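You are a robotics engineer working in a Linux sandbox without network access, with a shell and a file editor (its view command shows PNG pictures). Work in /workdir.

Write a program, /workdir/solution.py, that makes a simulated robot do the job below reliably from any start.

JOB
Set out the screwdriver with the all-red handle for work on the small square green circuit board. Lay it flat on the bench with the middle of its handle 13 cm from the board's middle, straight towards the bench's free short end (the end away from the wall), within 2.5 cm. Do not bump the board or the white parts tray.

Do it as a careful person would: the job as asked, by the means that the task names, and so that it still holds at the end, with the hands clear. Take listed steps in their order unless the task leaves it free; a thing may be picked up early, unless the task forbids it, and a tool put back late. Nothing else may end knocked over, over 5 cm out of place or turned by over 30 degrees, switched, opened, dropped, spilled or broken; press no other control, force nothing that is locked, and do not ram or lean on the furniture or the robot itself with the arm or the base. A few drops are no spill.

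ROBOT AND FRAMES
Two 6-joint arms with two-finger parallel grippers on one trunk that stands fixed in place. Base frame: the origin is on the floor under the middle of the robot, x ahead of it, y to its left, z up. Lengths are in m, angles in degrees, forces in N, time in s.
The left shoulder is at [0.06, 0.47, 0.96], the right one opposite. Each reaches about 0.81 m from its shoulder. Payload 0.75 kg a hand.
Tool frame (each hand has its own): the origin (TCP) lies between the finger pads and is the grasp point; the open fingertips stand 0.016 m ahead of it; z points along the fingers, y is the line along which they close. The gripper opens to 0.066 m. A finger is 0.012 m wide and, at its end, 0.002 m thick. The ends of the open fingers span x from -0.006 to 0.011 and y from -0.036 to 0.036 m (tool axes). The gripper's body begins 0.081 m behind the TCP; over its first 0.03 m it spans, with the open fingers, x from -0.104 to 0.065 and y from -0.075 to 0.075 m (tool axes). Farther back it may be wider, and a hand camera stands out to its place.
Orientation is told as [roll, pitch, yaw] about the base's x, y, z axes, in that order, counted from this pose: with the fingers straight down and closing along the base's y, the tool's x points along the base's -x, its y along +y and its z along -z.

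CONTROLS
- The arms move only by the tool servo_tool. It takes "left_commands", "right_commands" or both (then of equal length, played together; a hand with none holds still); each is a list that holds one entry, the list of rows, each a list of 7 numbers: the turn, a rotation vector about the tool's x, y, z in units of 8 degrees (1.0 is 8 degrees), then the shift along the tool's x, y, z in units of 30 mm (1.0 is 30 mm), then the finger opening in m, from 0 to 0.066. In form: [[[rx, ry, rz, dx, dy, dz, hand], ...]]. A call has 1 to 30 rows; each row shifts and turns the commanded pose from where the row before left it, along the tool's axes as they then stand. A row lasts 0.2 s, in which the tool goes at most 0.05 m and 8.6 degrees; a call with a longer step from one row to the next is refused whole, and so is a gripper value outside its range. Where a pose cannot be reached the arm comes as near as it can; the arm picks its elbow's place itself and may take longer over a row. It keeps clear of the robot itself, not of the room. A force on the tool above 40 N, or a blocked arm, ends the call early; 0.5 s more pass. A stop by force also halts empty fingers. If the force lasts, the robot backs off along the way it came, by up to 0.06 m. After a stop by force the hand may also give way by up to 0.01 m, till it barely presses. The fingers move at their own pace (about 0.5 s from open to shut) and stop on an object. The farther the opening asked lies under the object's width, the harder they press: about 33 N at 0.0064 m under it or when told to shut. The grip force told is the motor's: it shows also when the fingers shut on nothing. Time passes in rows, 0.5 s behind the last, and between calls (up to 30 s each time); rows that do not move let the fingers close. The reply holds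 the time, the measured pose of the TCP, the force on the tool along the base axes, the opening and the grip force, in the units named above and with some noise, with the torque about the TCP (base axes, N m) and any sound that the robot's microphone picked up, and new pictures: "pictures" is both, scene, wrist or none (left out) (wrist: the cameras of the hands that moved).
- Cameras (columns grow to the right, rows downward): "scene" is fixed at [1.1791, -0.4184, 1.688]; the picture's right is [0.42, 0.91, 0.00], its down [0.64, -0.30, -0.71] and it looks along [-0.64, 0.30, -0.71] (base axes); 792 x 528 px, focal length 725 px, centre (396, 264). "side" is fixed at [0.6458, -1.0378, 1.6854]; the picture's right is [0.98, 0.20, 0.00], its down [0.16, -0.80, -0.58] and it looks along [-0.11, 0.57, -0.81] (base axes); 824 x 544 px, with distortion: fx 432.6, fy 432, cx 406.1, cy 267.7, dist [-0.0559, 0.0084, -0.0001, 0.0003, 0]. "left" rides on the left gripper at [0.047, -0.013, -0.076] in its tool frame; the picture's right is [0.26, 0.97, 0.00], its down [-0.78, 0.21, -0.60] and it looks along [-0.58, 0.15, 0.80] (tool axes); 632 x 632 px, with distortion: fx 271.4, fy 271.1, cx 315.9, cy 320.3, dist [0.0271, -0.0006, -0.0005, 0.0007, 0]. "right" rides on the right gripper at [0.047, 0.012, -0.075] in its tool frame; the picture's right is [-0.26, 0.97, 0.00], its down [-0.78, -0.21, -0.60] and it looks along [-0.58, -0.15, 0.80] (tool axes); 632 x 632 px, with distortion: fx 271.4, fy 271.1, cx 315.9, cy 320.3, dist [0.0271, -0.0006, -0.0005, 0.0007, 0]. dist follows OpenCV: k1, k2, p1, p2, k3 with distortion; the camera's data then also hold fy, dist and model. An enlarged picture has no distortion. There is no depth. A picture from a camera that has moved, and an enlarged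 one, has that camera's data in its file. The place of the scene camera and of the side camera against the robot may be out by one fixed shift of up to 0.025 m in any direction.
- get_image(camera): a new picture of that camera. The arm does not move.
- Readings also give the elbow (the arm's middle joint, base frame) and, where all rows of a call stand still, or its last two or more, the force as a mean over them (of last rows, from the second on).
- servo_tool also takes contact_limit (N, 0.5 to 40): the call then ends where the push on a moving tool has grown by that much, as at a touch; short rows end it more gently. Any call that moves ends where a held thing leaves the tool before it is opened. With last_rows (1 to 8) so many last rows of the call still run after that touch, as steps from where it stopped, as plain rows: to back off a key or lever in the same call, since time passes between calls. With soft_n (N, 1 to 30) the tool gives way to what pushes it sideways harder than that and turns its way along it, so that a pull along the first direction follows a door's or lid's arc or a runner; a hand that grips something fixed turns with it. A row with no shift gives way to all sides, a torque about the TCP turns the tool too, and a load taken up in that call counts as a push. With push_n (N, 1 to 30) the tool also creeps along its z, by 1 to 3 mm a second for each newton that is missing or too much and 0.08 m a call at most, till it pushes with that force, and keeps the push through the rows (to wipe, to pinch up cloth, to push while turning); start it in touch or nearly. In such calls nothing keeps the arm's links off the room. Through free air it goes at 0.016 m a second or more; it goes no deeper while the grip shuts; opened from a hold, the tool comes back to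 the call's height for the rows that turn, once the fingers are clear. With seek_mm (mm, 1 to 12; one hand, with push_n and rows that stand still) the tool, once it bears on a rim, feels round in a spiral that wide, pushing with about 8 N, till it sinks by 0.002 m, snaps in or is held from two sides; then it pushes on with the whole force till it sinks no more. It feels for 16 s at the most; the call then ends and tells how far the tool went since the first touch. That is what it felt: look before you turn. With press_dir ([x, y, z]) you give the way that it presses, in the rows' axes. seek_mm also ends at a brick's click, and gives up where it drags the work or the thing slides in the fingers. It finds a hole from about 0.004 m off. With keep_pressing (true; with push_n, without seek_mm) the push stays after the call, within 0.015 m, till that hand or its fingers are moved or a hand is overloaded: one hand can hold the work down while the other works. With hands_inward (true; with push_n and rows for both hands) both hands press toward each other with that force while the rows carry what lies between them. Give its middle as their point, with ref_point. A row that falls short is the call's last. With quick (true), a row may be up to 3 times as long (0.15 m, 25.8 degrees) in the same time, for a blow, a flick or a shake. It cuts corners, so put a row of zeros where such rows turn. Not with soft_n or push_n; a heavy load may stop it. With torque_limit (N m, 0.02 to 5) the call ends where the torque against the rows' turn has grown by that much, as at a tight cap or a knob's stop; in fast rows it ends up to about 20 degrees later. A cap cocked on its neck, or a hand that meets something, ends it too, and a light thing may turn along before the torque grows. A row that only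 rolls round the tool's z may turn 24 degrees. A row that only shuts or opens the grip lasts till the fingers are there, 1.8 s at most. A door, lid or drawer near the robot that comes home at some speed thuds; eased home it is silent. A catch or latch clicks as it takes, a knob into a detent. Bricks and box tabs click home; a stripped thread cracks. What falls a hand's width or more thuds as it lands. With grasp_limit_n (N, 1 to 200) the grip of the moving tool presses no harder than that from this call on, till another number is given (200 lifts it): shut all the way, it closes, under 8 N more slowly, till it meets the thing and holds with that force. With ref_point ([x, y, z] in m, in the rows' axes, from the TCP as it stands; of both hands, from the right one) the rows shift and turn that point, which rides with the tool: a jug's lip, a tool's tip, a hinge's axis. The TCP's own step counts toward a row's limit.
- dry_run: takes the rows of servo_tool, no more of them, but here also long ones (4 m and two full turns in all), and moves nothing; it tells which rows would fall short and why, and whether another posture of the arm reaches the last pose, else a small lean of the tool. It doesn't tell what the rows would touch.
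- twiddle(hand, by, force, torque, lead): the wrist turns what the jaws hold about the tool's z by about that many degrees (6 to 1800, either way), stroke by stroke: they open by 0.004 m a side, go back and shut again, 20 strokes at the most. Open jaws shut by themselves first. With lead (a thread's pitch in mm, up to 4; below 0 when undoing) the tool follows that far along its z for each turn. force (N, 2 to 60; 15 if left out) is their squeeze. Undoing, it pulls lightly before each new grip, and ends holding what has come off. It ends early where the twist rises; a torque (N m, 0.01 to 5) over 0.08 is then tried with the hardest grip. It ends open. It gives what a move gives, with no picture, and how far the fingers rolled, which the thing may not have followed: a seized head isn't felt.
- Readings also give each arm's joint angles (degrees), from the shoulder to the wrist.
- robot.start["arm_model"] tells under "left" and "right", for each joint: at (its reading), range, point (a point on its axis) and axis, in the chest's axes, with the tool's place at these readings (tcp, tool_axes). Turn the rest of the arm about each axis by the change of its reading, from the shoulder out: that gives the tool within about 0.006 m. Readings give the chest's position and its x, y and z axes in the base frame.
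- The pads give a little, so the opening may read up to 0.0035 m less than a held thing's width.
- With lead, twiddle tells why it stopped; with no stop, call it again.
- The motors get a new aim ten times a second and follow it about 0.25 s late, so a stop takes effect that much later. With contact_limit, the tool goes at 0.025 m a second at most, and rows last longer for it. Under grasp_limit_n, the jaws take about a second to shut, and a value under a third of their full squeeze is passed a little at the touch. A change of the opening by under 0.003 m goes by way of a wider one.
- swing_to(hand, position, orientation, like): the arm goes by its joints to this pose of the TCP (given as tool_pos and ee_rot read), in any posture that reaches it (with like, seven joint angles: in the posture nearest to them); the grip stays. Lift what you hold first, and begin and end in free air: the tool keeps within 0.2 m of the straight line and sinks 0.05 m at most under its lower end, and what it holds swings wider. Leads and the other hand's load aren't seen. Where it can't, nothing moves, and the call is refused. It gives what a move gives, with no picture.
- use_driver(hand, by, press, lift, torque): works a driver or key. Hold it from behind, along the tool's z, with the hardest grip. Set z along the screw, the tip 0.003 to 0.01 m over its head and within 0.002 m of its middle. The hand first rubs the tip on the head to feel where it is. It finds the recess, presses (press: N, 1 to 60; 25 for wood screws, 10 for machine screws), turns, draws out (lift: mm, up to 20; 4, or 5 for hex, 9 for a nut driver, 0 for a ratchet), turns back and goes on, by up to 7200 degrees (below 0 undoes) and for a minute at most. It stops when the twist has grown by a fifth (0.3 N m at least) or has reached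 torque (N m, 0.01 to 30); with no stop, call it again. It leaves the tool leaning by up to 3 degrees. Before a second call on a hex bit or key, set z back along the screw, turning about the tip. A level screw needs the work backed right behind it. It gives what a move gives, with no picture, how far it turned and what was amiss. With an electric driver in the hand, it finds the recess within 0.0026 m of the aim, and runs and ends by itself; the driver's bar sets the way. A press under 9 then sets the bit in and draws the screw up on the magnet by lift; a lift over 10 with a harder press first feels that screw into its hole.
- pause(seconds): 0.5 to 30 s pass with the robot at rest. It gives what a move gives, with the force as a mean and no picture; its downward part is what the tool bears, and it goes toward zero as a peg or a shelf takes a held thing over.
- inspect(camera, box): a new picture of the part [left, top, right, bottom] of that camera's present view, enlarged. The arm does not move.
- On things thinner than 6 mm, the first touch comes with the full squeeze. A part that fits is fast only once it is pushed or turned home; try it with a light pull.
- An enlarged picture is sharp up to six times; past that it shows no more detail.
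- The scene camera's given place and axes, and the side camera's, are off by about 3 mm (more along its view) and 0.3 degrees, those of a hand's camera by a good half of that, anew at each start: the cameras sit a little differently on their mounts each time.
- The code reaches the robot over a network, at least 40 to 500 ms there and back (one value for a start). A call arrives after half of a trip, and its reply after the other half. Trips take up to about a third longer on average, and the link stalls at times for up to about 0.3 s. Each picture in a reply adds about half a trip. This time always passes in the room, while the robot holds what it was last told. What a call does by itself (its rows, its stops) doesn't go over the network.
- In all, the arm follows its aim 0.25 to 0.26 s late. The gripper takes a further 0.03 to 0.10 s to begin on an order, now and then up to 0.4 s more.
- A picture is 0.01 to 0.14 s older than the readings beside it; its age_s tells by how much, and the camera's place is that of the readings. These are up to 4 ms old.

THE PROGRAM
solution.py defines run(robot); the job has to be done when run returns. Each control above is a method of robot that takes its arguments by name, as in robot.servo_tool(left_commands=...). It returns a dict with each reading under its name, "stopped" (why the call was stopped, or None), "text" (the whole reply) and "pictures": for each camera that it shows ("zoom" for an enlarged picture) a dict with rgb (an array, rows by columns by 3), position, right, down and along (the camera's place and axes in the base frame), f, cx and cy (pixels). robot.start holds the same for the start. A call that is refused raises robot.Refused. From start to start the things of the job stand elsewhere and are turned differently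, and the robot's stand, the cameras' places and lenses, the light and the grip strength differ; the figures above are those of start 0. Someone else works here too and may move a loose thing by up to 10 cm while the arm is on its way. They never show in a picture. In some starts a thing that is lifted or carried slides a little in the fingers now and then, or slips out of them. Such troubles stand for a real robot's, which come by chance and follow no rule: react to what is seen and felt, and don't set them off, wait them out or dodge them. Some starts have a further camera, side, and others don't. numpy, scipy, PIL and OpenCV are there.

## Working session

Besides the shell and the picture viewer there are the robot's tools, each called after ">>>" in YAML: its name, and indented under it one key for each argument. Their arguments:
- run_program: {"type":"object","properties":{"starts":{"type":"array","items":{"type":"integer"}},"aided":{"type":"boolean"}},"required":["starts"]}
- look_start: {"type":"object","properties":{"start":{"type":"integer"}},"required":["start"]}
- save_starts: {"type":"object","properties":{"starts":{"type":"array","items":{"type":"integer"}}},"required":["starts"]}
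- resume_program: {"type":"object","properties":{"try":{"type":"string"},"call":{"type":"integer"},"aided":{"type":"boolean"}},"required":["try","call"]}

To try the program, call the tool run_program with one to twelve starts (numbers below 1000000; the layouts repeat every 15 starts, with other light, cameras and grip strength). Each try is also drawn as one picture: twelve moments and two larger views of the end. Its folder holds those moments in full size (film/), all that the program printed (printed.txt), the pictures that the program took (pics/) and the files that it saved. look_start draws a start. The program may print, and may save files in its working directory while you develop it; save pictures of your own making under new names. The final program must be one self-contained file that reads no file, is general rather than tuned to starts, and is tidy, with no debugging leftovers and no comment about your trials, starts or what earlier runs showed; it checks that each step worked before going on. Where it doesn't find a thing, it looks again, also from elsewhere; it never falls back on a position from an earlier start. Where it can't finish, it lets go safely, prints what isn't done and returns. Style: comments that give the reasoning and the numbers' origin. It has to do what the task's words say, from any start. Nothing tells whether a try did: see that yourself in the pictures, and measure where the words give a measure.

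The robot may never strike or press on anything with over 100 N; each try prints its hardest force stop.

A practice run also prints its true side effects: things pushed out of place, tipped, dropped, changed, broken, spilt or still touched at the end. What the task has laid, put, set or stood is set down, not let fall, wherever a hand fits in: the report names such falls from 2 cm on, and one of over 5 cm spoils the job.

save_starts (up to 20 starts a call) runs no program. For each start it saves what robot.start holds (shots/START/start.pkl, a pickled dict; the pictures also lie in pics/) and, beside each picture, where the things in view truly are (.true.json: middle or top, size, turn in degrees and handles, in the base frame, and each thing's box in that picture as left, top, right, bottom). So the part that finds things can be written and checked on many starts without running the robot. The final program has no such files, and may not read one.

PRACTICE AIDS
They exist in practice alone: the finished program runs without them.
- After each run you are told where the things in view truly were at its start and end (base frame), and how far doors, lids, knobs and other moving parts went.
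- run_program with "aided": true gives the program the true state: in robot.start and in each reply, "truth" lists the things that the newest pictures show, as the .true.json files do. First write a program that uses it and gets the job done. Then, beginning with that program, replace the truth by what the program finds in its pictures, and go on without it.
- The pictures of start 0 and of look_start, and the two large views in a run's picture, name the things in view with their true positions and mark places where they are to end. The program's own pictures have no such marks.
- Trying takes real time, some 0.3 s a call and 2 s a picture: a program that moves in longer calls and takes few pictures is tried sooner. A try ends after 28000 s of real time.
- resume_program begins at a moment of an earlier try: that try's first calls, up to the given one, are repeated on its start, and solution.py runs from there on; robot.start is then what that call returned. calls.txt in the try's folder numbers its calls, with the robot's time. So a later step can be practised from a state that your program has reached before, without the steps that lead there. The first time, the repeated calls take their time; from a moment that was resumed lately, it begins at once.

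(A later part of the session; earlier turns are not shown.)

>>> run_program:
  starts: [100,101,102,103,104,105,106,107,108,109,110,111]
  aided: true

```text
start 100: the program ran to its end; ended at 68 s after 40 calls; force stops 0; side effects: none; picture: runs/010_start100/film.png
truly, at the start (base frame, m): red screwdriver middle [0.639, 0.111, 0.792], turned -180.0 degrees; bare bench edge top [0.425, -0.23, 0.78], turned 90.0 degrees; power board middle [0.398, -0.176, 0.784], turned 90.0 degrees; white parts tray middle [0.776, 0.074, 0.797], turned 92.0 degrees; orange left-turning propeller middle [0.626, -0.05, 0.783], turned -171.0 degrees
truly, at the end (base frame, m): red screwdriver middle [0.373, -0.033, 0.792], turned 159.0 degrees; bare bench edge top [0.425, -0.23, 0.78], turned 90.0 degrees; power board middle [0.398, -0.176, 0.784], turned 90.0 degrees; white parts tray middle [0.776, 0.074, 0.797], turned 92.0 degrees
truly, parts that move: beeper switch turns from -16 (shut) to 16 (open) degrees: -16 at the start, -16 to -16 on the way, -16 at the end; transmitter model wheel turns from 0 (shut) to 360 (open) degrees: -0 at the start, -0 to -0 on the way, -0 at the end; pitch stick turns from 0 (shut) to 24 (open) degrees: -0.1 at the start, -0.1 to -0.1 on the way, -0.1 at the end; roll stick turns from 0 (shut) to 22 (open) degrees: -0 at the start, -0 to -0 on the way, -0 at the end; transmitter select key slides from 0 (shut) to 1 (open) mm: -0 at the start, -0 to -0 on the way, -0 at the end
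Done: the handle's middle lies 5 mm from the goal.

start 101: the program ran to its end; ended at 121 s after 67 calls; force stops 0; side effects: none; picture: runs/010_start101/film.png
truly, at the start (base frame, m): red screwdriver middle [0.553, -0.037, 0.792], turned -180.0 degrees; bare bench edge top [0.425, -0.33, 0.78], turned 90.0 degrees; power board middle [0.412, -0.093, 0.784], turned 90.0 degrees; white parts tray middle [0.676, 0.048, 0.797], turned -40.0 degrees; orange left-turning propeller middle [0.626, -0.15, 0.783], turned -171.0 degrees; orange right-turning propeller middle [0.611, -0.292, 0.783], turned -134.0 degrees
truly, at the end (base frame, m): red screwdriver middle [0.379, 0.039, 0.792], turned -179.0 degrees; bare bench edge top [0.425, -0.33, 0.78], turned 90.0 degrees; power board middle [0.412, -0.093, 0.784], turned 90.0 degrees; white parts tray middle [0.676, 0.048, 0.797], turned -40.0 degrees
truly, parts that move: beeper switch turns from -16 (shut) to 16 (open) degrees: -16 at the start, -16 to -16 on the way, -16 at the end; transmitter model wheel turns from 0 (shut) to 360 (open) degrees: -0 at the start, -0 to -0 on the way, -0 at the end; pitch stick turns from 0 (shut) to 24 (open) degrees: -0.1 at the start, -0.1 to -0.1 on the way, -0.1 at the end; roll stick turns from 0 (shut) to 22 (open) degrees: -0 at the start, -0 to -0 on the way, -0 at the end; transmitter select key slides from 0 (shut) to 1 (open) mm: -0 at the start, -0 to -0 on the way, -0 at the end; arm switch turns from -16 (shut) to 16 (open) degrees: -16 at the start, -16 to -16 on the way, -16 at the end; transmitter back key slides from 0 (shut) to 1 (open) mm: -0 at the start, -0 to -0 on the way, -0 at the end
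Setback: the hand's camera has lost the screwdriver.
Done: the handle's middle lies 3 mm from the goal.

start 102: the program ran to its end; ended at 76 s after 41 calls; force stops 0; side effects: none; picture: runs/010_start102/film.png
truly, at the start (base frame, m): red screwdriver middle [0.646, 0.157, 0.792], turned -180.0 degrees; bare bench edge top [0.425, -0.13, 0.78], turned 90.0 degrees; power board middle [0.421, -0.052, 0.784], turned 90.0 degrees; white parts tray middle [0.719, 0.297, 0.797], turned -162.0 degrees; orange right-turning propeller middle [0.611, -0.092, 0.783], turned -134.0 degrees; capacitor middle [0.621, -0.201, 0.79], turned -170.0 degrees; orange left-turning propeller middle [0.626, 0.05, 0.783], turned -171.0 degrees; spare battery connector middle [0.663, -0.203, 0.784], turned 131.0 degrees; purple battery plug middle [0.689, -0.201, 0.784], turned 96.0 degrees; battery lead middle [0.676, -0.261, 0.79]; battery lead middle [0.684, -0.261, 0.79]; purple standoff middle [0.705, -0.204, 0.783], turned 90.0 degrees; green left-turning propeller middle [0.715, -0.041, 0.783], turned 152.0 degrees
truly, at the end (base frame, m): red screwdriver middle [0.391, 0.081, 0.792], turned -179.0 degrees; bare bench edge top [0.425, -0.13, 0.78], turned 90.0 degrees; power board middle [0.421, -0.052, 0.784], turned 90.0 degrees; white parts tray middle [0.719, 0.297, 0.797], turned -162.0 degrees
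truly, parts that move: beeper switch turns from -16 (shut) to 16 (open) degrees: -16 at the start, -16 to -16 on the way, -16 at the end; transmitter model wheel turns from 0 (shut) to 360 (open) degrees: -0 at the start, -0 to -0 on the way, -0 at the end; pitch stick turns from 0 (shut) to 24 (open) degrees: -0.1 at the start, -0.1 to -0.1 on the way, -0.1 at the end; roll stick turns from 0 (shut) to 22 (open) degrees: -0 at the start, -0 to -0 on the way, -0 at the end; transmitter select key slides from 0 (shut) to 1 (open) mm: -0 at the start, -0 to -0 on the way, -0 at the end; transmitter back key slides from 0 (shut) to 1 (open) mm: -0 at the start, -0 to -0 on the way, -0 at the end; arm switch turns from -16 (shut) to 16 (open) degrees: -16 at the start, -16 to -16 on the way, -16 at the end
Done: the handle's middle lies 4 mm from the goal.

start 103: the program ran to its end; ended at 67 s after 41 calls; force stops 0; side effects: none; picture: runs/010_start103/film.png
truly, at the start (base frame, m): red screwdriver middle [0.583, 0.055, 0.792], turned -180.0 degrees; bare bench edge top [0.475, -0.38, 0.78], turned 90.0 degrees; power board middle [0.5, -0.157, 0.784], turned 90.0 degrees; white parts tray middle [0.732, -0.041, 0.797], turned 83.0 degrees; orange left-turning propeller middle [0.676, -0.2, 0.783], turned -171.0 degrees
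truly, at the end (base frame, m): red screwdriver middle [0.468, -0.017, 0.792], turned 169.0 degrees; bare bench edge top [0.475, -0.38, 0.78], turned 90.0 degrees; power board middle [0.5, -0.157, 0.784], turned 90.0 degrees; white parts tray middle [0.732, -0.041, 0.797], turned 83.0 degrees
truly, parts that move: beeper switch turns from -16 (shut) to 16 (open) degrees: -16 at the start, -16 to -16 on the way, -16 at the end; transmitter model wheel turns from 0 (shut) to 360 (open) degrees: -0 at the start, -0 to -0 on the way, -0 at the end; pitch stick turns from 0 (shut) to 24 (open) degrees: -0.1 at the start, -0.1 to -0.1 on the way, -0.1 at the end; roll stick turns from 0 (shut) to 22 (open) degrees: -0 at the start, -0 to -0 on the way, -0 at the end
Done: the handle's middle lies 5 mm from the goal.

start 104: the program ran to its end; ended at 68 s after 42 calls; force stops 0; side effects: none; picture: runs/010_start104/film.png
truly, at the start (base frame, m): red screwdriver middle [0.536, 0.018, 0.792], turned -180.0 degrees; bare bench edge top [0.425, -0.33, 0.78], turned 90.0 degrees; power board middle [0.391, -0.18, 0.784], turned 90.0 degrees; white parts tray middle [0.7, 0.002, 0.797], turned -74.0 degrees
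truly, at the end (base frame, m): red screwdriver middle [0.367, -0.035, 0.792], turned 149.0 degrees; bare bench edge top [0.425, -0.33, 0.78], turned 90.0 degrees; power board middle [0.391, -0.18, 0.784], turned 90.0 degrees; white parts tray middle [0.7, 0.002, 0.797], turned -74.0 degrees
truly, parts that move: transmitter model wheel turns from 0 (shut) to 360 (open) degrees: -0 at the start, -0 to -0 on the way, -0 at the end; pitch stick turns from 0 (shut) to 24 (open) degrees: -0.1 at the start, -0.1 to -0.1 on the way, -0.1 at the end; roll stick turns from 0 (shut) to 22 (open) degrees: -0 at the start, -0 to -0 on the way, -0 at the end
Done: the handle's middle lies 4 mm from the goal.

start 105: the program ran to its end; ended at 635 s after 259 calls; force stops 0; side effects: none; picture: runs/010_start105/film.png
truly, at the start (base frame, m): red screwdriver middle [0.586, 0.08, 0.792], turned -180.0 degrees; bare bench edge top [0.425, -0.33, 0.78], turned 90.0 degrees; power board middle [0.396, -0.219, 0.784], turned 90.0 degrees; white parts tray middle [0.728, -0.045, 0.797], turned 179.0 degrees; orange left-turning propeller middle [0.626, -0.15, 0.783], turned -171.0 degrees; orange right-turning propeller middle [0.611, -0.292, 0.783], turned -134.0 degrees
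truly, at the end (base frame, m): red screwdriver middle [0.656, 0.041, 0.792], turned -175.0 degrees; bare bench edge top [0.425, -0.33, 0.78], turned 90.0 degrees; power board middle [0.396, -0.219, 0.784], turned 90.0 degrees; white parts tray middle [0.728, -0.045, 0.797], turned 179.0 degrees
truly, parts that move: beeper switch turns from -16 (shut) to 16 (open) degrees: -16 at the start, -16 to -16 on the way, -16 at the end
Setback: the hand's camera has lost the screwdriver.
Setback: neither arm can take the screwdriver there without touching something.
Setback: neither arm can take the screwdriver there without touching something.
Setback: neither arm can take the screwdriver there without touching something.
Setback: neither arm can take the screwdriver there without touching something.
Setback: neither arm can take the screwdriver there without touching something.
Setback: neither arm can take the screwdriver there without touching something.
Setback: neither arm can take the screwdriver there without touching something.
Setback: neither arm can take the screwdriver there without touching something.
Setback: neither arm can take the screwdriver there without touching something.
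Setback: neither arm can take the screwdriver there without touching something.
Setback: neither arm can take the screwdriver there without touching something.
Setback: neither arm can take the screwdriver there without touching something.
Setback: neither arm can take the screwdriver there without touching something.
Setback: neither arm can take the screwdriver there without touching something.
Not done: the screwdriver is not set out; the handle's middle lies 322 mm from the goal.

start 106: the program ran to its end; ended at 86 s after 48 calls; force stops 0; side effects: none; picture: runs/010_start106/film.png
truly, at the start (base frame, m): red screwdriver middle [0.643, -0.146, 0.792], turned -180.0 degrees; bare bench edge top [0.425, -0.43, 0.78], turned 90.0 degrees; power board middle [0.385, -0.178, 0.784], turned 90.0 degrees; white parts tray middle [0.715, -0.082, 0.797], turned -81.0 degrees; orange right-turning propeller middle [0.611, -0.392, 0.783], turned -134.0 degrees; orange left-turning propeller middle [0.626, -0.25, 0.783], turned -171.0 degrees; capacitor middle [0.621, -0.501, 0.79], turned -170.0 degrees; spare battery connector middle [0.663, -0.503, 0.784], turned 131.0 degrees; green left-turning propeller middle [0.715, -0.342, 0.783], turned 152.0 degrees; purple battery plug middle [0.689, -0.501, 0.784], turned 96.0 degrees; purple standoff middle [0.705, -0.504, 0.783], turned 90.0 degrees; battery lead middle [0.676, -0.561, 0.79]; battery lead middle [0.683, -0.561, 0.79]; arm switch middle [0.824, -0.33, 0.854], turned to -16.0 degrees (shut -16.0, open 16.0); transmitter model wheel middle [0.828, -0.272, 0.847], turned to -0.0 degrees (shut 0.0, open 360.0); beeper switch middle [0.818, -0.214, 0.854], turned to -16.0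 degrees (shut -16.0, open 16.0)
truly, at the end (base frame, m): red screwdriver middle [0.358, -0.03, 0.792], turned 140.0 degrees; bare bench edge top [0.425, -0.43, 0.78], turned 90.0 degrees; power board middle [0.385, -0.178, 0.784], turned 90.0 degrees; white parts tray middle [0.715, -0.082, 0.797], turned -81.0 degrees
truly, parts that move: arm switch turns from -16 (shut) to 16 (open) degrees: -16 at the start, -16 to -16 on the way, -16 at the end; transmitter model wheel turns from 0 (shut) to 360 (open) degrees: -0 at the start, -0 to -0 on the way, -0 at the end; beeper switch turns from -16 (shut) to 16 (open) degrees: -16 at the start, -16 to -16 on the way, -16 at the end; pitch stick turns from 0 (shut) to 24 (open) degrees: -0.1 at the start, -0.1 to -0.1 on the way, -0.1 at the end; roll stick turns from 0 (shut) to 22 (open) degrees: -0 at the start, -0 to -0 on the way, -0 at the end; transmitter select key slides from 0 (shut) to 1 (open) mm: -0 at the start, -0 to -0 on the way, -0 at the end; transmitter back key slides from 0 (shut) to 1 (open) mm: -0 at the start, -0 to -0 on the way, -0 at the end; transmitter cal key slides from 0 (shut) to 1 (open) mm: -0 at the start, -0 to -0 on the way, -0 at the end
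Done: the handle's middle lies 2 mm from the goal.

start 107: the program ran to its end; ended at 157 s after 88 calls; force stops 0; side effects: none; picture: runs/010_start107/film.png
truly, at the start (base frame, m): red screwdriver middle [0.638, 0.11, 0.792], turned -180.0 degrees; bare bench edge top [0.475, -0.28, 0.78], turned 90.0 degrees; power board middle [0.466, -0.226, 0.784], turned 90.0 degrees; white parts tray middle [0.78, 0.019, 0.797], turned 6.0 degrees; orange right-turning propeller middle [0.661, -0.242, 0.783], turned -134.0 degrees; orange left-turning propeller middle [0.676, -0.1, 0.783], turned -171.0 degrees; capacitor middle [0.671, -0.351, 0.79], turned -170.0 degrees
truly, at the end (base frame, m): red screwdriver middle [0.447, -0.076, 0.792], turned 139.0 degrees; bare bench edge top [0.475, -0.28, 0.78], turned 90.0 degrees; power board middle [0.466, -0.226, 0.784], turned 90.0 degrees; white parts tray middle [0.78, 0.019, 0.797], turned 6.0 degrees
truly, parts that move: beeper switch turns from -16 (shut) to 16 (open) degrees: -16 at the start, -16 to -16 on the way, -16 at the end; transmitter model wheel turns from 0 (shut) to 360 (open) degrees: -0 at the start, -0 to -0 on the way, -0 at the end; pitch stick turns from 0 (shut) to 24 (open) degrees: -0.1 at the start, -0.1 to -0.1 on the way, -0.1 at the end; roll stick turns from 0 (shut) to 22 (open) degrees: -0 at the start, -0 to -0 on the way, -0 at the end; transmitter select key slides from 0 (shut) to 1 (open) mm: -0 at the start, -0 to -0 on the way, -0 at the end; arm switch turns from -16 (shut) to 16 (open) degrees: -16 at the start, -16 to -16 on the way, -16 at the end; transmitter back key slides from 0 (shut) to 1 (open) mm: -0 at the start, -0 to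 -0 on the way, -0 at the end
Setback: stopped in row 16 (left hand): the held thing left the tool; the commanded pose is now the measured o
Setback: the handle has slipped out of the fingers.
Setback: stopped in row 1 (left hand): the held thing left the tool; the commanded pose is now the measured on
Done: the handle's middle lies 5 mm from the goal.

start 108: the program ran to its end; ended at 98 s after 52 calls; force stops 0; side effects: none; picture: runs/010_start108/film.png
truly, at the start (base frame, m): red screwdriver middle [0.585, 0.114, 0.792], turned -180.0 degrees; bare bench edge top [0.425, -0.28, 0.78], turned 90.0 degrees; power board middle [0.375, -0.145, 0.784], turned 90.0 degrees; white parts tray middle [0.707, 0.017, 0.797], turned 70.0 degrees; orange left-turning propeller middle [0.626, -0.1, 0.783], turned -171.0 degrees; orange right-turning propeller middle [0.611, -0.242, 0.783], turned -134.0 degrees; capacitor middle [0.621, -0.351, 0.79], turned -170.0 degrees; green left-turning propeller middle [0.715, -0.192, 0.783], turned 152.0 degrees
truly, at the end (base frame, m): red screwdriver middle [0.354, 0.006, 0.792], turned 136.0 degrees; bare bench edge top [0.425, -0.28, 0.78], turned 90.0 degrees; power board middle [0.375, -0.145, 0.784], turned 90.0 degrees; white parts tray middle [0.707, 0.017, 0.797], turned 70.0 degrees
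truly, parts that move: beeper switch turns from -16 (shut) to 16 (open) degrees: -16 at the start, -16 to -16 on the way, -16 at the end; transmitter model wheel turns from 0 (shut) to 360 (open) degrees: -0 at the start, -0 to -0 on the way, -0 at the end; pitch stick turns from 0 (shut) to 24 (open) degrees: -0.1 at the start, -0.1 to -0.1 on the way, -0.1 at the end
Setback: the hand's camera has lost the screwdriver.
Done: the handle's middle lies 2 mm from the goal.

start 109: the program ran to its end; ended at 62 s after 38 calls; force stops 0; side effects: none; picture: runs/010_start109/film.png
truly, at the start (base frame, m): red screwdriver middle [0.567, 0.099, 0.792], turned -180.0 degrees; bare bench edge top [0.425, -0.33, 0.78], turned 90.0 degrees; power board middle [0.422, -0.111, 0.784], turned 90.0 degrees; white parts tray middle [0.669, -0.016, 0.797], turned 105.0 degrees
truly, at the end (base frame, m): red screwdriver middle [0.391, 0.02, 0.792], turned 179.0 degrees; bare bench edge top [0.425, -0.33, 0.78], turned 90.0 degrees; power board middle [0.422, -0.111, 0.784], turned 90.0 degrees; white parts tray middle [0.669, -0.016, 0.797], turned 105.0 degrees
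truly, parts that move: beeper switch turns from -16 (shut) to 16 (open) degrees: -16 at the start, -16 to -16 on the way, -16 at the end
Done: the handle's middle lies 5 mm from the goal.

start 110: the program ran to its end; ended at 609 s after 295 calls; force stops 0; side effects: none; picture: runs/010_start110/film.png
truly, at the start (base frame, m): red screwdriver middle [0.55, -0.032, 0.792], turned -180.0 degrees; bare bench edge top [0.425, -0.38, 0.78], turned 90.0 degrees; power board middle [0.41, -0.323, 0.784], turned 90.0 degrees; white parts tray middle [0.708, -0.041, 0.797], turned -57.0 degrees; orange right-turning propeller middle [0.611, -0.342, 0.783], turned -134.0 degrees; orange left-turning propeller middle [0.626, -0.2, 0.783], turned -171.0 degrees; capacitor middle [0.621, -0.451, 0.79], turned -170.0 degrees; green left-turning propeller middle [0.715, -0.292, 0.783], turned 152.0 degrees; spare battery connector middle [0.663, -0.453, 0.784], turned 131.0 degrees; purple battery plug middle [0.689, -0.451, 0.784], turned 96.0 degrees; purple standoff middle [0.705, -0.454, 0.783], turned 90.0 degrees; battery lead middle [0.676, -0.511, 0.79]
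truly, at the end (base frame, m): red screwdriver middle [0.616, 0.051, 0.792], turned 167.0 degrees; bare bench edge top [0.425, -0.38, 0.78], turned 90.0 degrees; power board middle [0.41, -0.323, 0.784], turned 90.0 degrees; white parts tray middle [0.708, -0.041, 0.797], turned -57.0 degrees
truly, parts that move: beeper switch turns from -16 (shut) to 16 (open) degrees: -16 at the start, -16 to -16 on the way, -16 at the end; transmitter model wheel turns from 0 (shut) to 360 (open) degrees: -0 at the start, -0 to -0 on the way, -0 at the end; pitch stick turns from 0 (shut) to 24 (open) degrees: -0.1 at the start, -0.1 to -0.1 on the way, -0.1 at the end; roll stick turns from 0 (shut) to 22 (open) degrees: -0 at the start, -0 to -0 on the way, -0 at the end; transmitter select key slides from 0 (shut) to 1 (open) mm: -0 at the start, -0 to -0 on the way, -0 at the end; arm switch turns from -16 (shut) to 16 (open) degrees: -16 at the start, -16 to -16 on the way, -16 at the end; transmitter back key slides from 0 (shut) to 1 (open) mm: -0 at the start, -0 to -0 on the way, -0 at the end
Setback: the hand's camera has lost the screwdriver.
Setback: neither arm can take the screwdriver there without touching something.
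Setback: neither arm can take the screwdriver there without touching something.
Setback: neither arm can take the screwdriver there without touching something.
Setback: neither arm can take the screwdriver there without touching something.
Setback: neither arm can take the screwdriver there without touching something.
Setback: neither arm can take the screwdriver there without touching something.
Setback: neither arm can take the screwdriver there without touching something.
Setback: neither arm can take the screwdriver there without touching something.
Setback: neither arm can take the screwdriver there without touching something.
Setback: neither arm can take the screwdriver there without touching something.
Setback: neither arm can take the screwdriver there without touching something.
Setback: neither arm can take the screwdriver there without touching something.
Setback: neither arm can take the screwdriver there without touching something.
Setback: the screwdriver is not where it was seen.
Not done: the screwdriver is not set out; the handle's middle lies 382 mm from the goal.

start 111: the program ran to its end; ended at 103 s after 55 calls; force stops 0; side effects: none; picture: runs/010_start111/film.png
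truly, at the start (base frame, m): red screwdriver middle [0.554, 0.154, 0.792], turned -180.0 degrees; bare bench edge top [0.425, -0.28, 0.78], turned 90.0 degrees; power board middle [0.417, -0.216, 0.784], turned 90.0 degrees; white parts tray middle [0.728, 0.042, 0.797], turned -9.0 degrees
truly, at the end (base frame, m): red screwdriver middle [0.404, -0.06, 0.792], turned 120.0 degrees; bare bench edge top [0.425, -0.28, 0.78], turned 90.0 degrees; power board middle [0.417, -0.216, 0.784], turned 90.0 degrees; white parts tray middle [0.728, 0.042, 0.797], turned -9.0 degrees
truly, parts that move: transmitter model wheel turns from 0 (shut) to 360 (open) degrees: -0 at the start, -0 to -0 on the way, -0 at the end; transmitter select key slides from 0 (shut) to 1 (open) mm: -0 at the start, -0 to -0 on the way, -0 at the end; pitch stick turns from 0 (shut) to 24 (open) degrees: -0.1 at the start, -0.1 to -0.1 on the way, -0.1 at the end; arm switch turns from -16 (shut) to 16 (open) degrees: -16 at the start, -16 to -16 on the way, -16 at the end
Setback: the hand's camera has lost the screwdriver.
Done: the handle's middle lies 4 mm from the goal.
```

```bash
cd /workdir && for s in 105 110; do echo "== $s"; grep -v "move err" runs/010_start$s/log.txt | cut -c1-150 | head -22; done; echo; tail -12 runs/010_start110/log.txt | cut -c1-150; for s in 101 108 111; do echo "== $s"; grep -B3 "^Setback" runs/010_start$s/log.txt | grep hand\ f | cut -c1-150;  grep  "plan_grip" runs/010_start$s/log.txt; done
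```

```text
== 105
   7 board scene 0.95 [ 392.3 -201.   785.8] (0.6s)
   7 handle scene 0.90 [612.9 101.3 797.9] yaw 0.2 tilt -0.1 true [615.5  80.  792. ] -180.0 0 (2.8s)
   7 survey miss 280.9 way 90.5 tray 1.00 [724.6 -27.9 785.8] (6.1s)
   7 plan_grip left Grip(way=1, pitch=40, roll=0, along=-0.004) st 0.560 (0.3s)
  19 board scene 0.95 [ 392.4 -201.1  785.8] (0.2s)
     hand find 0.95 [624.4  78.5 798.7] yaw -4.4 tilt 3.5  true [615.5  80.  792. ] -180.0 0
     hand fit 0.00 [619.9  76.8 803.1] yaw -5.9 tilt 5.1  true [685.4  43.6 792. ] -175.0 0
Setback: the hand's camera has lost the screwdriver.
  36 board side 0.96 [ 401.1 -210.1  783.2] (0.6s)
  36 handle side 1.00 [693.7  54.  795.1] yaw 4.8 tilt -0.1 true [685.4  43.6 792. ] -175.0 0 (3.3s)
  36 survey miss 323.0 way 90.5 tray 1.00 [735.4 -36.  783.2] (6.3s)
Setback: neither arm can take the screwdriver there without touching something.
  49 board scene 0.95 [ 392.2 -200.9  785.6] (0.6s)
  49 handle scene 0.92 [683.1  64.8 797.7] yaw 4.7 tilt -0.0 true [685.4  43.6 792. ] -175.0 0 (3.0s)
  49 survey miss 322.1 way 90.5 tray 1.00 [725.7 -28.1 785.6] (5.9s)
Setback: neither arm can take the screwdriver there without touching something.
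  65 board side 0.86 [ 404.  -209.5  788. ] (0.9s)
  65 handle side 1.00 [695.2  53.4 799.6] yaw 4.8 tilt -0.1 true [685.4  43.6 792. ] -175.0 0 (4.0s)
  65 survey miss 321.2 way 90.5 tray 1.00 [735.6 -36.  788. ] (7.5s)
Setback: neither arm can take the screwdriver there without touching something.
  77 board left None (1.6s)
  88 board right 0.86 [ 392.3 -218.7  775.3] (0.6s)
== 110
   9 board scene 0.96 [ 410.  -341.1  794.4] (0.7s)
   9 handle scene 0.92 [582.1 -48.5 806.7] yaw 0.5 tilt -0.3 true [579.5 -32.  792. ] -180.0 0 (2.8s)
   9 survey miss 237.4 way 90.4 tray 1.00 [710.  -56.8 794.4] (6.2s)
   9 plan_grip right Grip(way=1, pitch=40, roll=8, along=-0.004) st 0.557 (0.2s)
  23 board scene 0.96 [ 411.2 -341.3  795.2] (0.3s)
     hand find 0.95 [576.1 -21.3 792.7] yaw -1.3 tilt 0.4  true [579.5 -32.  792. ] -180.0 0
     hand fit 0.00 [576.1 -21.3 792.7] yaw -1.3 tilt 0.4  true [644.7  44.4 792. ] 167.0 0
Setback: the hand's camera has lost the screwdriver.
  40 board side 0.96 [ 420.9 -331.   787.2] (0.5s)
  40 handle side 0.61 [659.3  38.4 798.8] yaw -13.7 tilt -0.0 true [644.7  44.4 792. ] 167.0 0 (3.9s)
  40 survey miss 338.6 way 90.4 tray 0.99 [722.1 -46.3 787.2] (6.6s)
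Setback: neither arm can take the screwdriver there without touching something.
  55 board scene 0.96 [ 410.1 -341.1  794.5] (0.5s)
  55 handle scene 0.91 [646.9  27.6 806.8] yaw -12.7 tilt -0.3 true [644.7  44.4 792. ] 167.0 0 (3.8s)
  55 survey miss 337.0 way 90.4 tray 1.00 [708.5 -56.7 794.5] (7.1s)
Setback: neither arm can take the screwdriver there without touching something.
  71 board side 0.96 [ 420.2 -332.4  788.2] (0.7s)
  71 handle side 0.60 [658.   36.2 799.9] yaw -13.6 tilt -0.0 true [644.7  44.4 792. ] 167.0 0 (4.4s)
  71 survey miss 337.6 way 90.4 tray 1.00 [721.1 -48.1 788.2] (7.7s)
Setback: neither arm can take the screwdriver there without touching something.
  86 board left None (1.7s)
  97 board right 0.93 [ 402.3 -307.8  758.1] (0.6s)

     hand find 0.98 [648.8  48.  788.7] yaw -14.9 tilt 0.5  true [644.7  44.4 792. ] 167.0 0
Setback: the screwdriver is not where it was seen.
 560 move err [-3.  1.  1.] F 22 w 0.0660 (0.1s)
 560 board right 0.93 [ 402.1 -308.1  757.9] (0.7s)
 560 handle right None true [644.7  44.4 792. ] 167.0 0 (11.0s)
 583 move err [-0.6  2.9  2.1] F 17 w 0.0659 (0.0s)
 583 board left None (1.3s)
 594 move err [-1.5 -1.   0.2] F 17 w 0.0660 (0.0s)
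 594 board right 0.84 [ 403.1 -305.8  763.6] (0.8s)
 594 handle right 0.64 [684.7  81.9 775.7] yaw -17.8 tilt 0.1 true [644.7  44.4 792. ] 167.0 0 (6.6s)
 609 survey miss 382.4 way 90.4 tray 0.90 [735.9 -15.9 763.6] (23.2s)
Not done: the screwdriver is not set out; the handle's middle lies 382 mm from the goal.
== 101
     hand fit 0.78 [588.1 -50.3 785.2] yaw -2.9 tilt -1.7  true [582.5 -37.  792. ] -180.0 0
     hand fit 0.48 [587.9 -50.  785.8] yaw -2.9 tilt -2.1  true [582.5 -37.  792. ] -180.0 0
   7 plan_grip right Grip(way=1, pitch=48, roll=8, along=-0.004) st 0.577 (0.2s)
  44 plan_grip right Grip(way=1, pitch=44, roll=8, along=-0.004) st 0.574 (0.2s)
== 108
     hand fit 0.00 [615.7 107.5 792.7] yaw 5.1 tilt 3.1  true [574.4 147.9 792. ] 176.0 0
   6 plan_grip left Grip(way=1, pitch=40, roll=0, along=-0.004) st 0.555 (1.1s)
  35 plan_grip left Grip(way=1, pitch=30, roll=0, along=-0.004) st 0.526 (0.3s)
== 111
     hand fit 0.00 [584.3 141.2 802.1] yaw 2.3 tilt 3.9  true [574.6 218.9 792. ] 166.0 0
  10 plan_grip left Grip(way=1, pitch=35, roll=0, along=-0.004) st 0.519 (0.4s)
  37 plan_grip left Grip(way=1, pitch=35, roll=0, along=-0.004) st 0.471 (0.4s)
```

```bash
cd /workdir && cat runs/010_start107/log.txt | cut -c1-140 | grep -v "board s"; cat t9.py
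```

```text
   7 handle scene 0.63 [672.3 132.5 798.9] yaw 0.2 tilt -0.0 true [667.5 110.  792. ] -180.0 0 (2.8s)
   7 survey miss 291.5 way 90.0 tray 1.00 [783.7  38.  787.1] (5.8s)
   7 plan_grip left Grip(way=1, pitch=48, roll=-8, along=-0.004) st 0.559 (0.2s)
  17 move err [-4.5 -0.6 -1.7] F 18 w 0.0662 (0.0s)
  19 move err [-3.5 -6.   0.5] F 18 w 0.0662 (0.0s)
  20 move err [-4.1 -3.9 -4.3] F 6 w 0.0662 (0.0s)
     hand find 0.99 [668.  106.7 792.5] yaw 1.5 tilt 0.2  true [667.5 110.  792. ] -180.0 0
  25 move err [ 0.4  0.1 -1.4] F 19 w 0.0441 (0.0s)
     hand fit 0.88 [666.8 107.5 791.9] yaw 1.3 tilt 0.1  true [667.5 110.  792. ] -180.0 0
  28 move err [ 0.3 -1.5 -1.1] F 17 w 0.0441 (0.0s)
     hand fit 0.84 [666.2 108.2 791.9] yaw 1.4 tilt -0.0  true [667.5 110.  792. ] -180.0 0
  30 move err [ 0.2 -0.4  0.9] F 24 w 0.0441 (0.0s)
     hand fit 0.67 [667.1 108.5 792. ] yaw 1.5 tilt 0.0  true [667.5 110.  792. ] -180.0 0
  32 move err [-0.6  0.7 -0.1] F 26 w 0.0441 (0.0s)
  36 move err [ 1.8 -1.   1.8] F 23 w 0.0254 (0.0s)
     hand fit 0.82 [669.  106.2 819.4] yaw -0.4 tilt 2.1  true [670.5 108.  818. ] 180.0 1
   STOP servo_tool stopped in row 16 (left hand): the held thing left the tool; the commanded pose is now the measured one
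Setback: stopped in row 16 (left hand): the held thing left the tool; the commanded pose is now the measured one.
  44 move err [3.1 1.8 9.7] F 20 w 0.0004 (0.0s)
  52 handle scene 0.78 [587.5  25.8 798.7] yaw -13.8 tilt -0.1 true [584.6   3.9 792. ] 166.0 120 (2.9s)
  52 survey miss 156.7 way 90.0 tray 1.00 [783.3  40.7 786.9] (5.5s)
  52 plan_grip left Grip(way=1, pitch=48, roll=0, along=-0.004) st 0.557 (0.3s)
  62 move err [1.3 6.2 5.6] F 16 w 0.0658 (0.0s)
  64 move err [2.5 1.2 2.5] F 18 w 0.0658 (0.0s)
     hand find 0.94 [583.7  -0.8 792.6] yaw -12.9 tilt 0.6  true [584.6   3.9 792. ] 166.0 120
  68 move err [ 1.2  1.1 -0.1] F 23 w 0.0439 (0.0s)
     hand fit 0.89 [582.6   0.4 792. ] yaw -13.0 tilt 0.6  true [584.6   3.9 792. ] 166.0 120
  71 move err [-2.7 -3.9 -0.3] F 24 w 0.0439 (0.0s)
  72 move err [ 1.9 -1.5  6.3] F 28 w 0.0439 (0.0s)
  74 move err [ 0.9 -0.9  2.9] F 5 w 0.0439 (0.0s)
     hand fit 0.89 [582.3   1.1 792.4] yaw -12.7 tilt 0.2  true [584.6   3.9 792. ] 166.0 120
  76 move err [-2.  -0.8 -2.6] F 12 w 0.0439 (0.0s)
     hand fit 0.73 [582.5   1.7 791.9] yaw -12.6 tilt 0.1  true [584.6   3.9 792. ] 166.0 120
  79 move err [-1.6 -2.4  0.4] F 19 w 0.0439 (0.0s)
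  82 move err [ 1.3  1.4 -0.7] F 12 w 0.0000 (0.0s)
Setback: the handle has slipped out of the fingers.
   STOP servo_tool stopped in row 1 (left hand): the held thing left the tool; the commanded pose is now the measured one
Setback: stopped in row 1 (left hand): the held thing left the tool; the commanded pose is now the measured one.
  86 move err [-1.5 -0.9  3.4] F 20 w 0.0000 (0.0s)
  94 handle side 0.96 [585.9   5.1 794.2] yaw -11.2 tilt -0.0 true [582.   -4.6 792. ] 169.0 120 (3.1s)
  94 survey miss 150.5 way 90.0 tray 1.00 [782.9  27.4 781.3] (6.2s)
  94 plan_grip left Grip(way=1, pitch=48, roll=-8, along=-0.004) st 0.564 (0.3s)
 105 move err [ 1.3  2.3 -0.8] F 16 w 0.0660 (0.0s)
     hand find 0.99 [581.4  -9.4 793. ] yaw -9.9 tilt 0.4  true [582.   -4.6 792. ] 169.0 120
 111 move err [-7.8 -5.4  0.9] F 23 w 0.0438 (0.0s)
 112 move err [-3.8 -3.7  0.2] F 22 w 0.0438 (0.0s)
 114 move err [ 0.1 -0.   0.1] F 11 w 0.0438 (0.0s)
     hand fit 0.86 [580.8  -8.3 792.5] yaw -9.9 tilt 0.3  true [582.   -4.6 792. ] 169.0 120
 116 move err [-1.2  0.1 -0.4] F 24 w 0.0438 (0.0s)
     hand fit 0.80 [580.7  -7.5 792.6] yaw -9.8 tilt 0.1  true [582.   -4.6 792. ] 169.0 120
 119 move err [ 0.6 -1.7  1.9] F 25 w 0.0438 (0.0s)
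     hand fit 0.82 [581.1  -7.1 792.5] yaw -9.7 tilt 0.2  true [582.   -4.6 792. ] 169.0 120
 121 move err [-0.1 -0.9  1.6] F 27 w 0.0438 (0.0s)
 125 move err [ 0.9  0.3 -1.1] F 24 w 0.0256 (0.0s)
     hand fit 0.92 [581.9  -7.6 816.4] yaw -9.4 tilt 0.2  true [584.   -5.6 815. ] 169.0 120
 130 move err [1.1 1.1 0.8] F 23 w 0.0245 (0.0s)
     hand fit 0.81 [463.8 -99.5 819.8] yaw -39.6 tilt 6.0  true [466.3 -97.4 814. ] 139.0 128
 134 move err [-1.2  0.1 -2.2] F 19 w 0.0245 (0.0s)
 136 move err [-1.4  0.5 -2.1] F 20 w 0.0245 (0.0s)
 137 move err [-1.2 -0.8  0.1] F 17 w 0.0245 (0.0s)
 138 move err [ 0.8  0.6 -0.5] F 8 w 0.0245 (0.0s)
 140 move err [1.3 0.4 3. ] F 20 w 0.0245 (0.0s)
 145 move err [ 0.4 -0.8  0.9] F 17 w 0.0438 (0.0s)
 153 handle scene 0.95 [471.4 -74.9 799. ] yaw -41.2 tilt -0.3 true [469.3 -95.4 792. ] 139.0 120 (3.6s)
 153 survey miss 4.6 way 90.0 tray 1.00 [783.1  40.5 786.6] (6.5s)
Done: the handle's middle lies 5 mm from the goal.
from t6 import load
from lib import *
import time,sys
np.set_printoptions(suppress=True,precision=3,linewidth=200)
class R: pass
def setup(i):
    s,T=load(i); r=R(); r.start=s; arms=[Arm(r,x) for x in('left','right')]
    for a in arms: a.joints=np.array([0,-30,100,0,110,0.]); a.pose=a.chain(a.joints)[0]
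    f=lambda n:np.array(T[n]['centre'])*[1,1,0]+[0,0,.78]
    tr=T['white parts tray']
    L=Layout(Handle(f('red screwdriver')+[.0295,0,.0117],heading(0)),Box(f('power board'),T['power board']['yaw'],(.05,.05),.009),Box(f('white parts tray'),tr['yaw']+90,TRAY_SIZE,TRAY_TOP),np.array([T['bare bench edge']['top'][0]-.125,0,.78]),heading(0),heading(90))
    return arms,L
def show(i,arms,L):
    t=time.time()
    try: arm,g=plan_grip(arms,L)
    except Setback as e: print(i,L.handle.middle,'FAIL %.1fs'%(time.time()-t)); return
    t=time.time()-t
    p=g.pose(L.handle); up=p.shifted(CARRY_HEIGHT*UP); q=joint_path(arm,[arm.pose,backed_off(p,.125),p,up],arm.joints)[-1]
    c,way=plan_carry(arm,up,q,carried(L.handle,p,up),L); h=carried(L.handle,p,way[-1])
    print(i,L.handle.middle[:2],L.goal[:2],arm.side,g,'st %.3f %.3f'%(arm.stretch(p),arm.stretch(way[-1])),'crowd %.1f carry %.1f'%(crowding(L,[p]),c),len(way),'yaw %.0f miss %.2f %.1fs'%(yaw_of(h.axis),flat_distance(h.middle,L.goal),t))
if __name__=='__main__':
    print(load(0)[1]['white parts tray'])
    for i in range(15): show(i,*setup(i))
```

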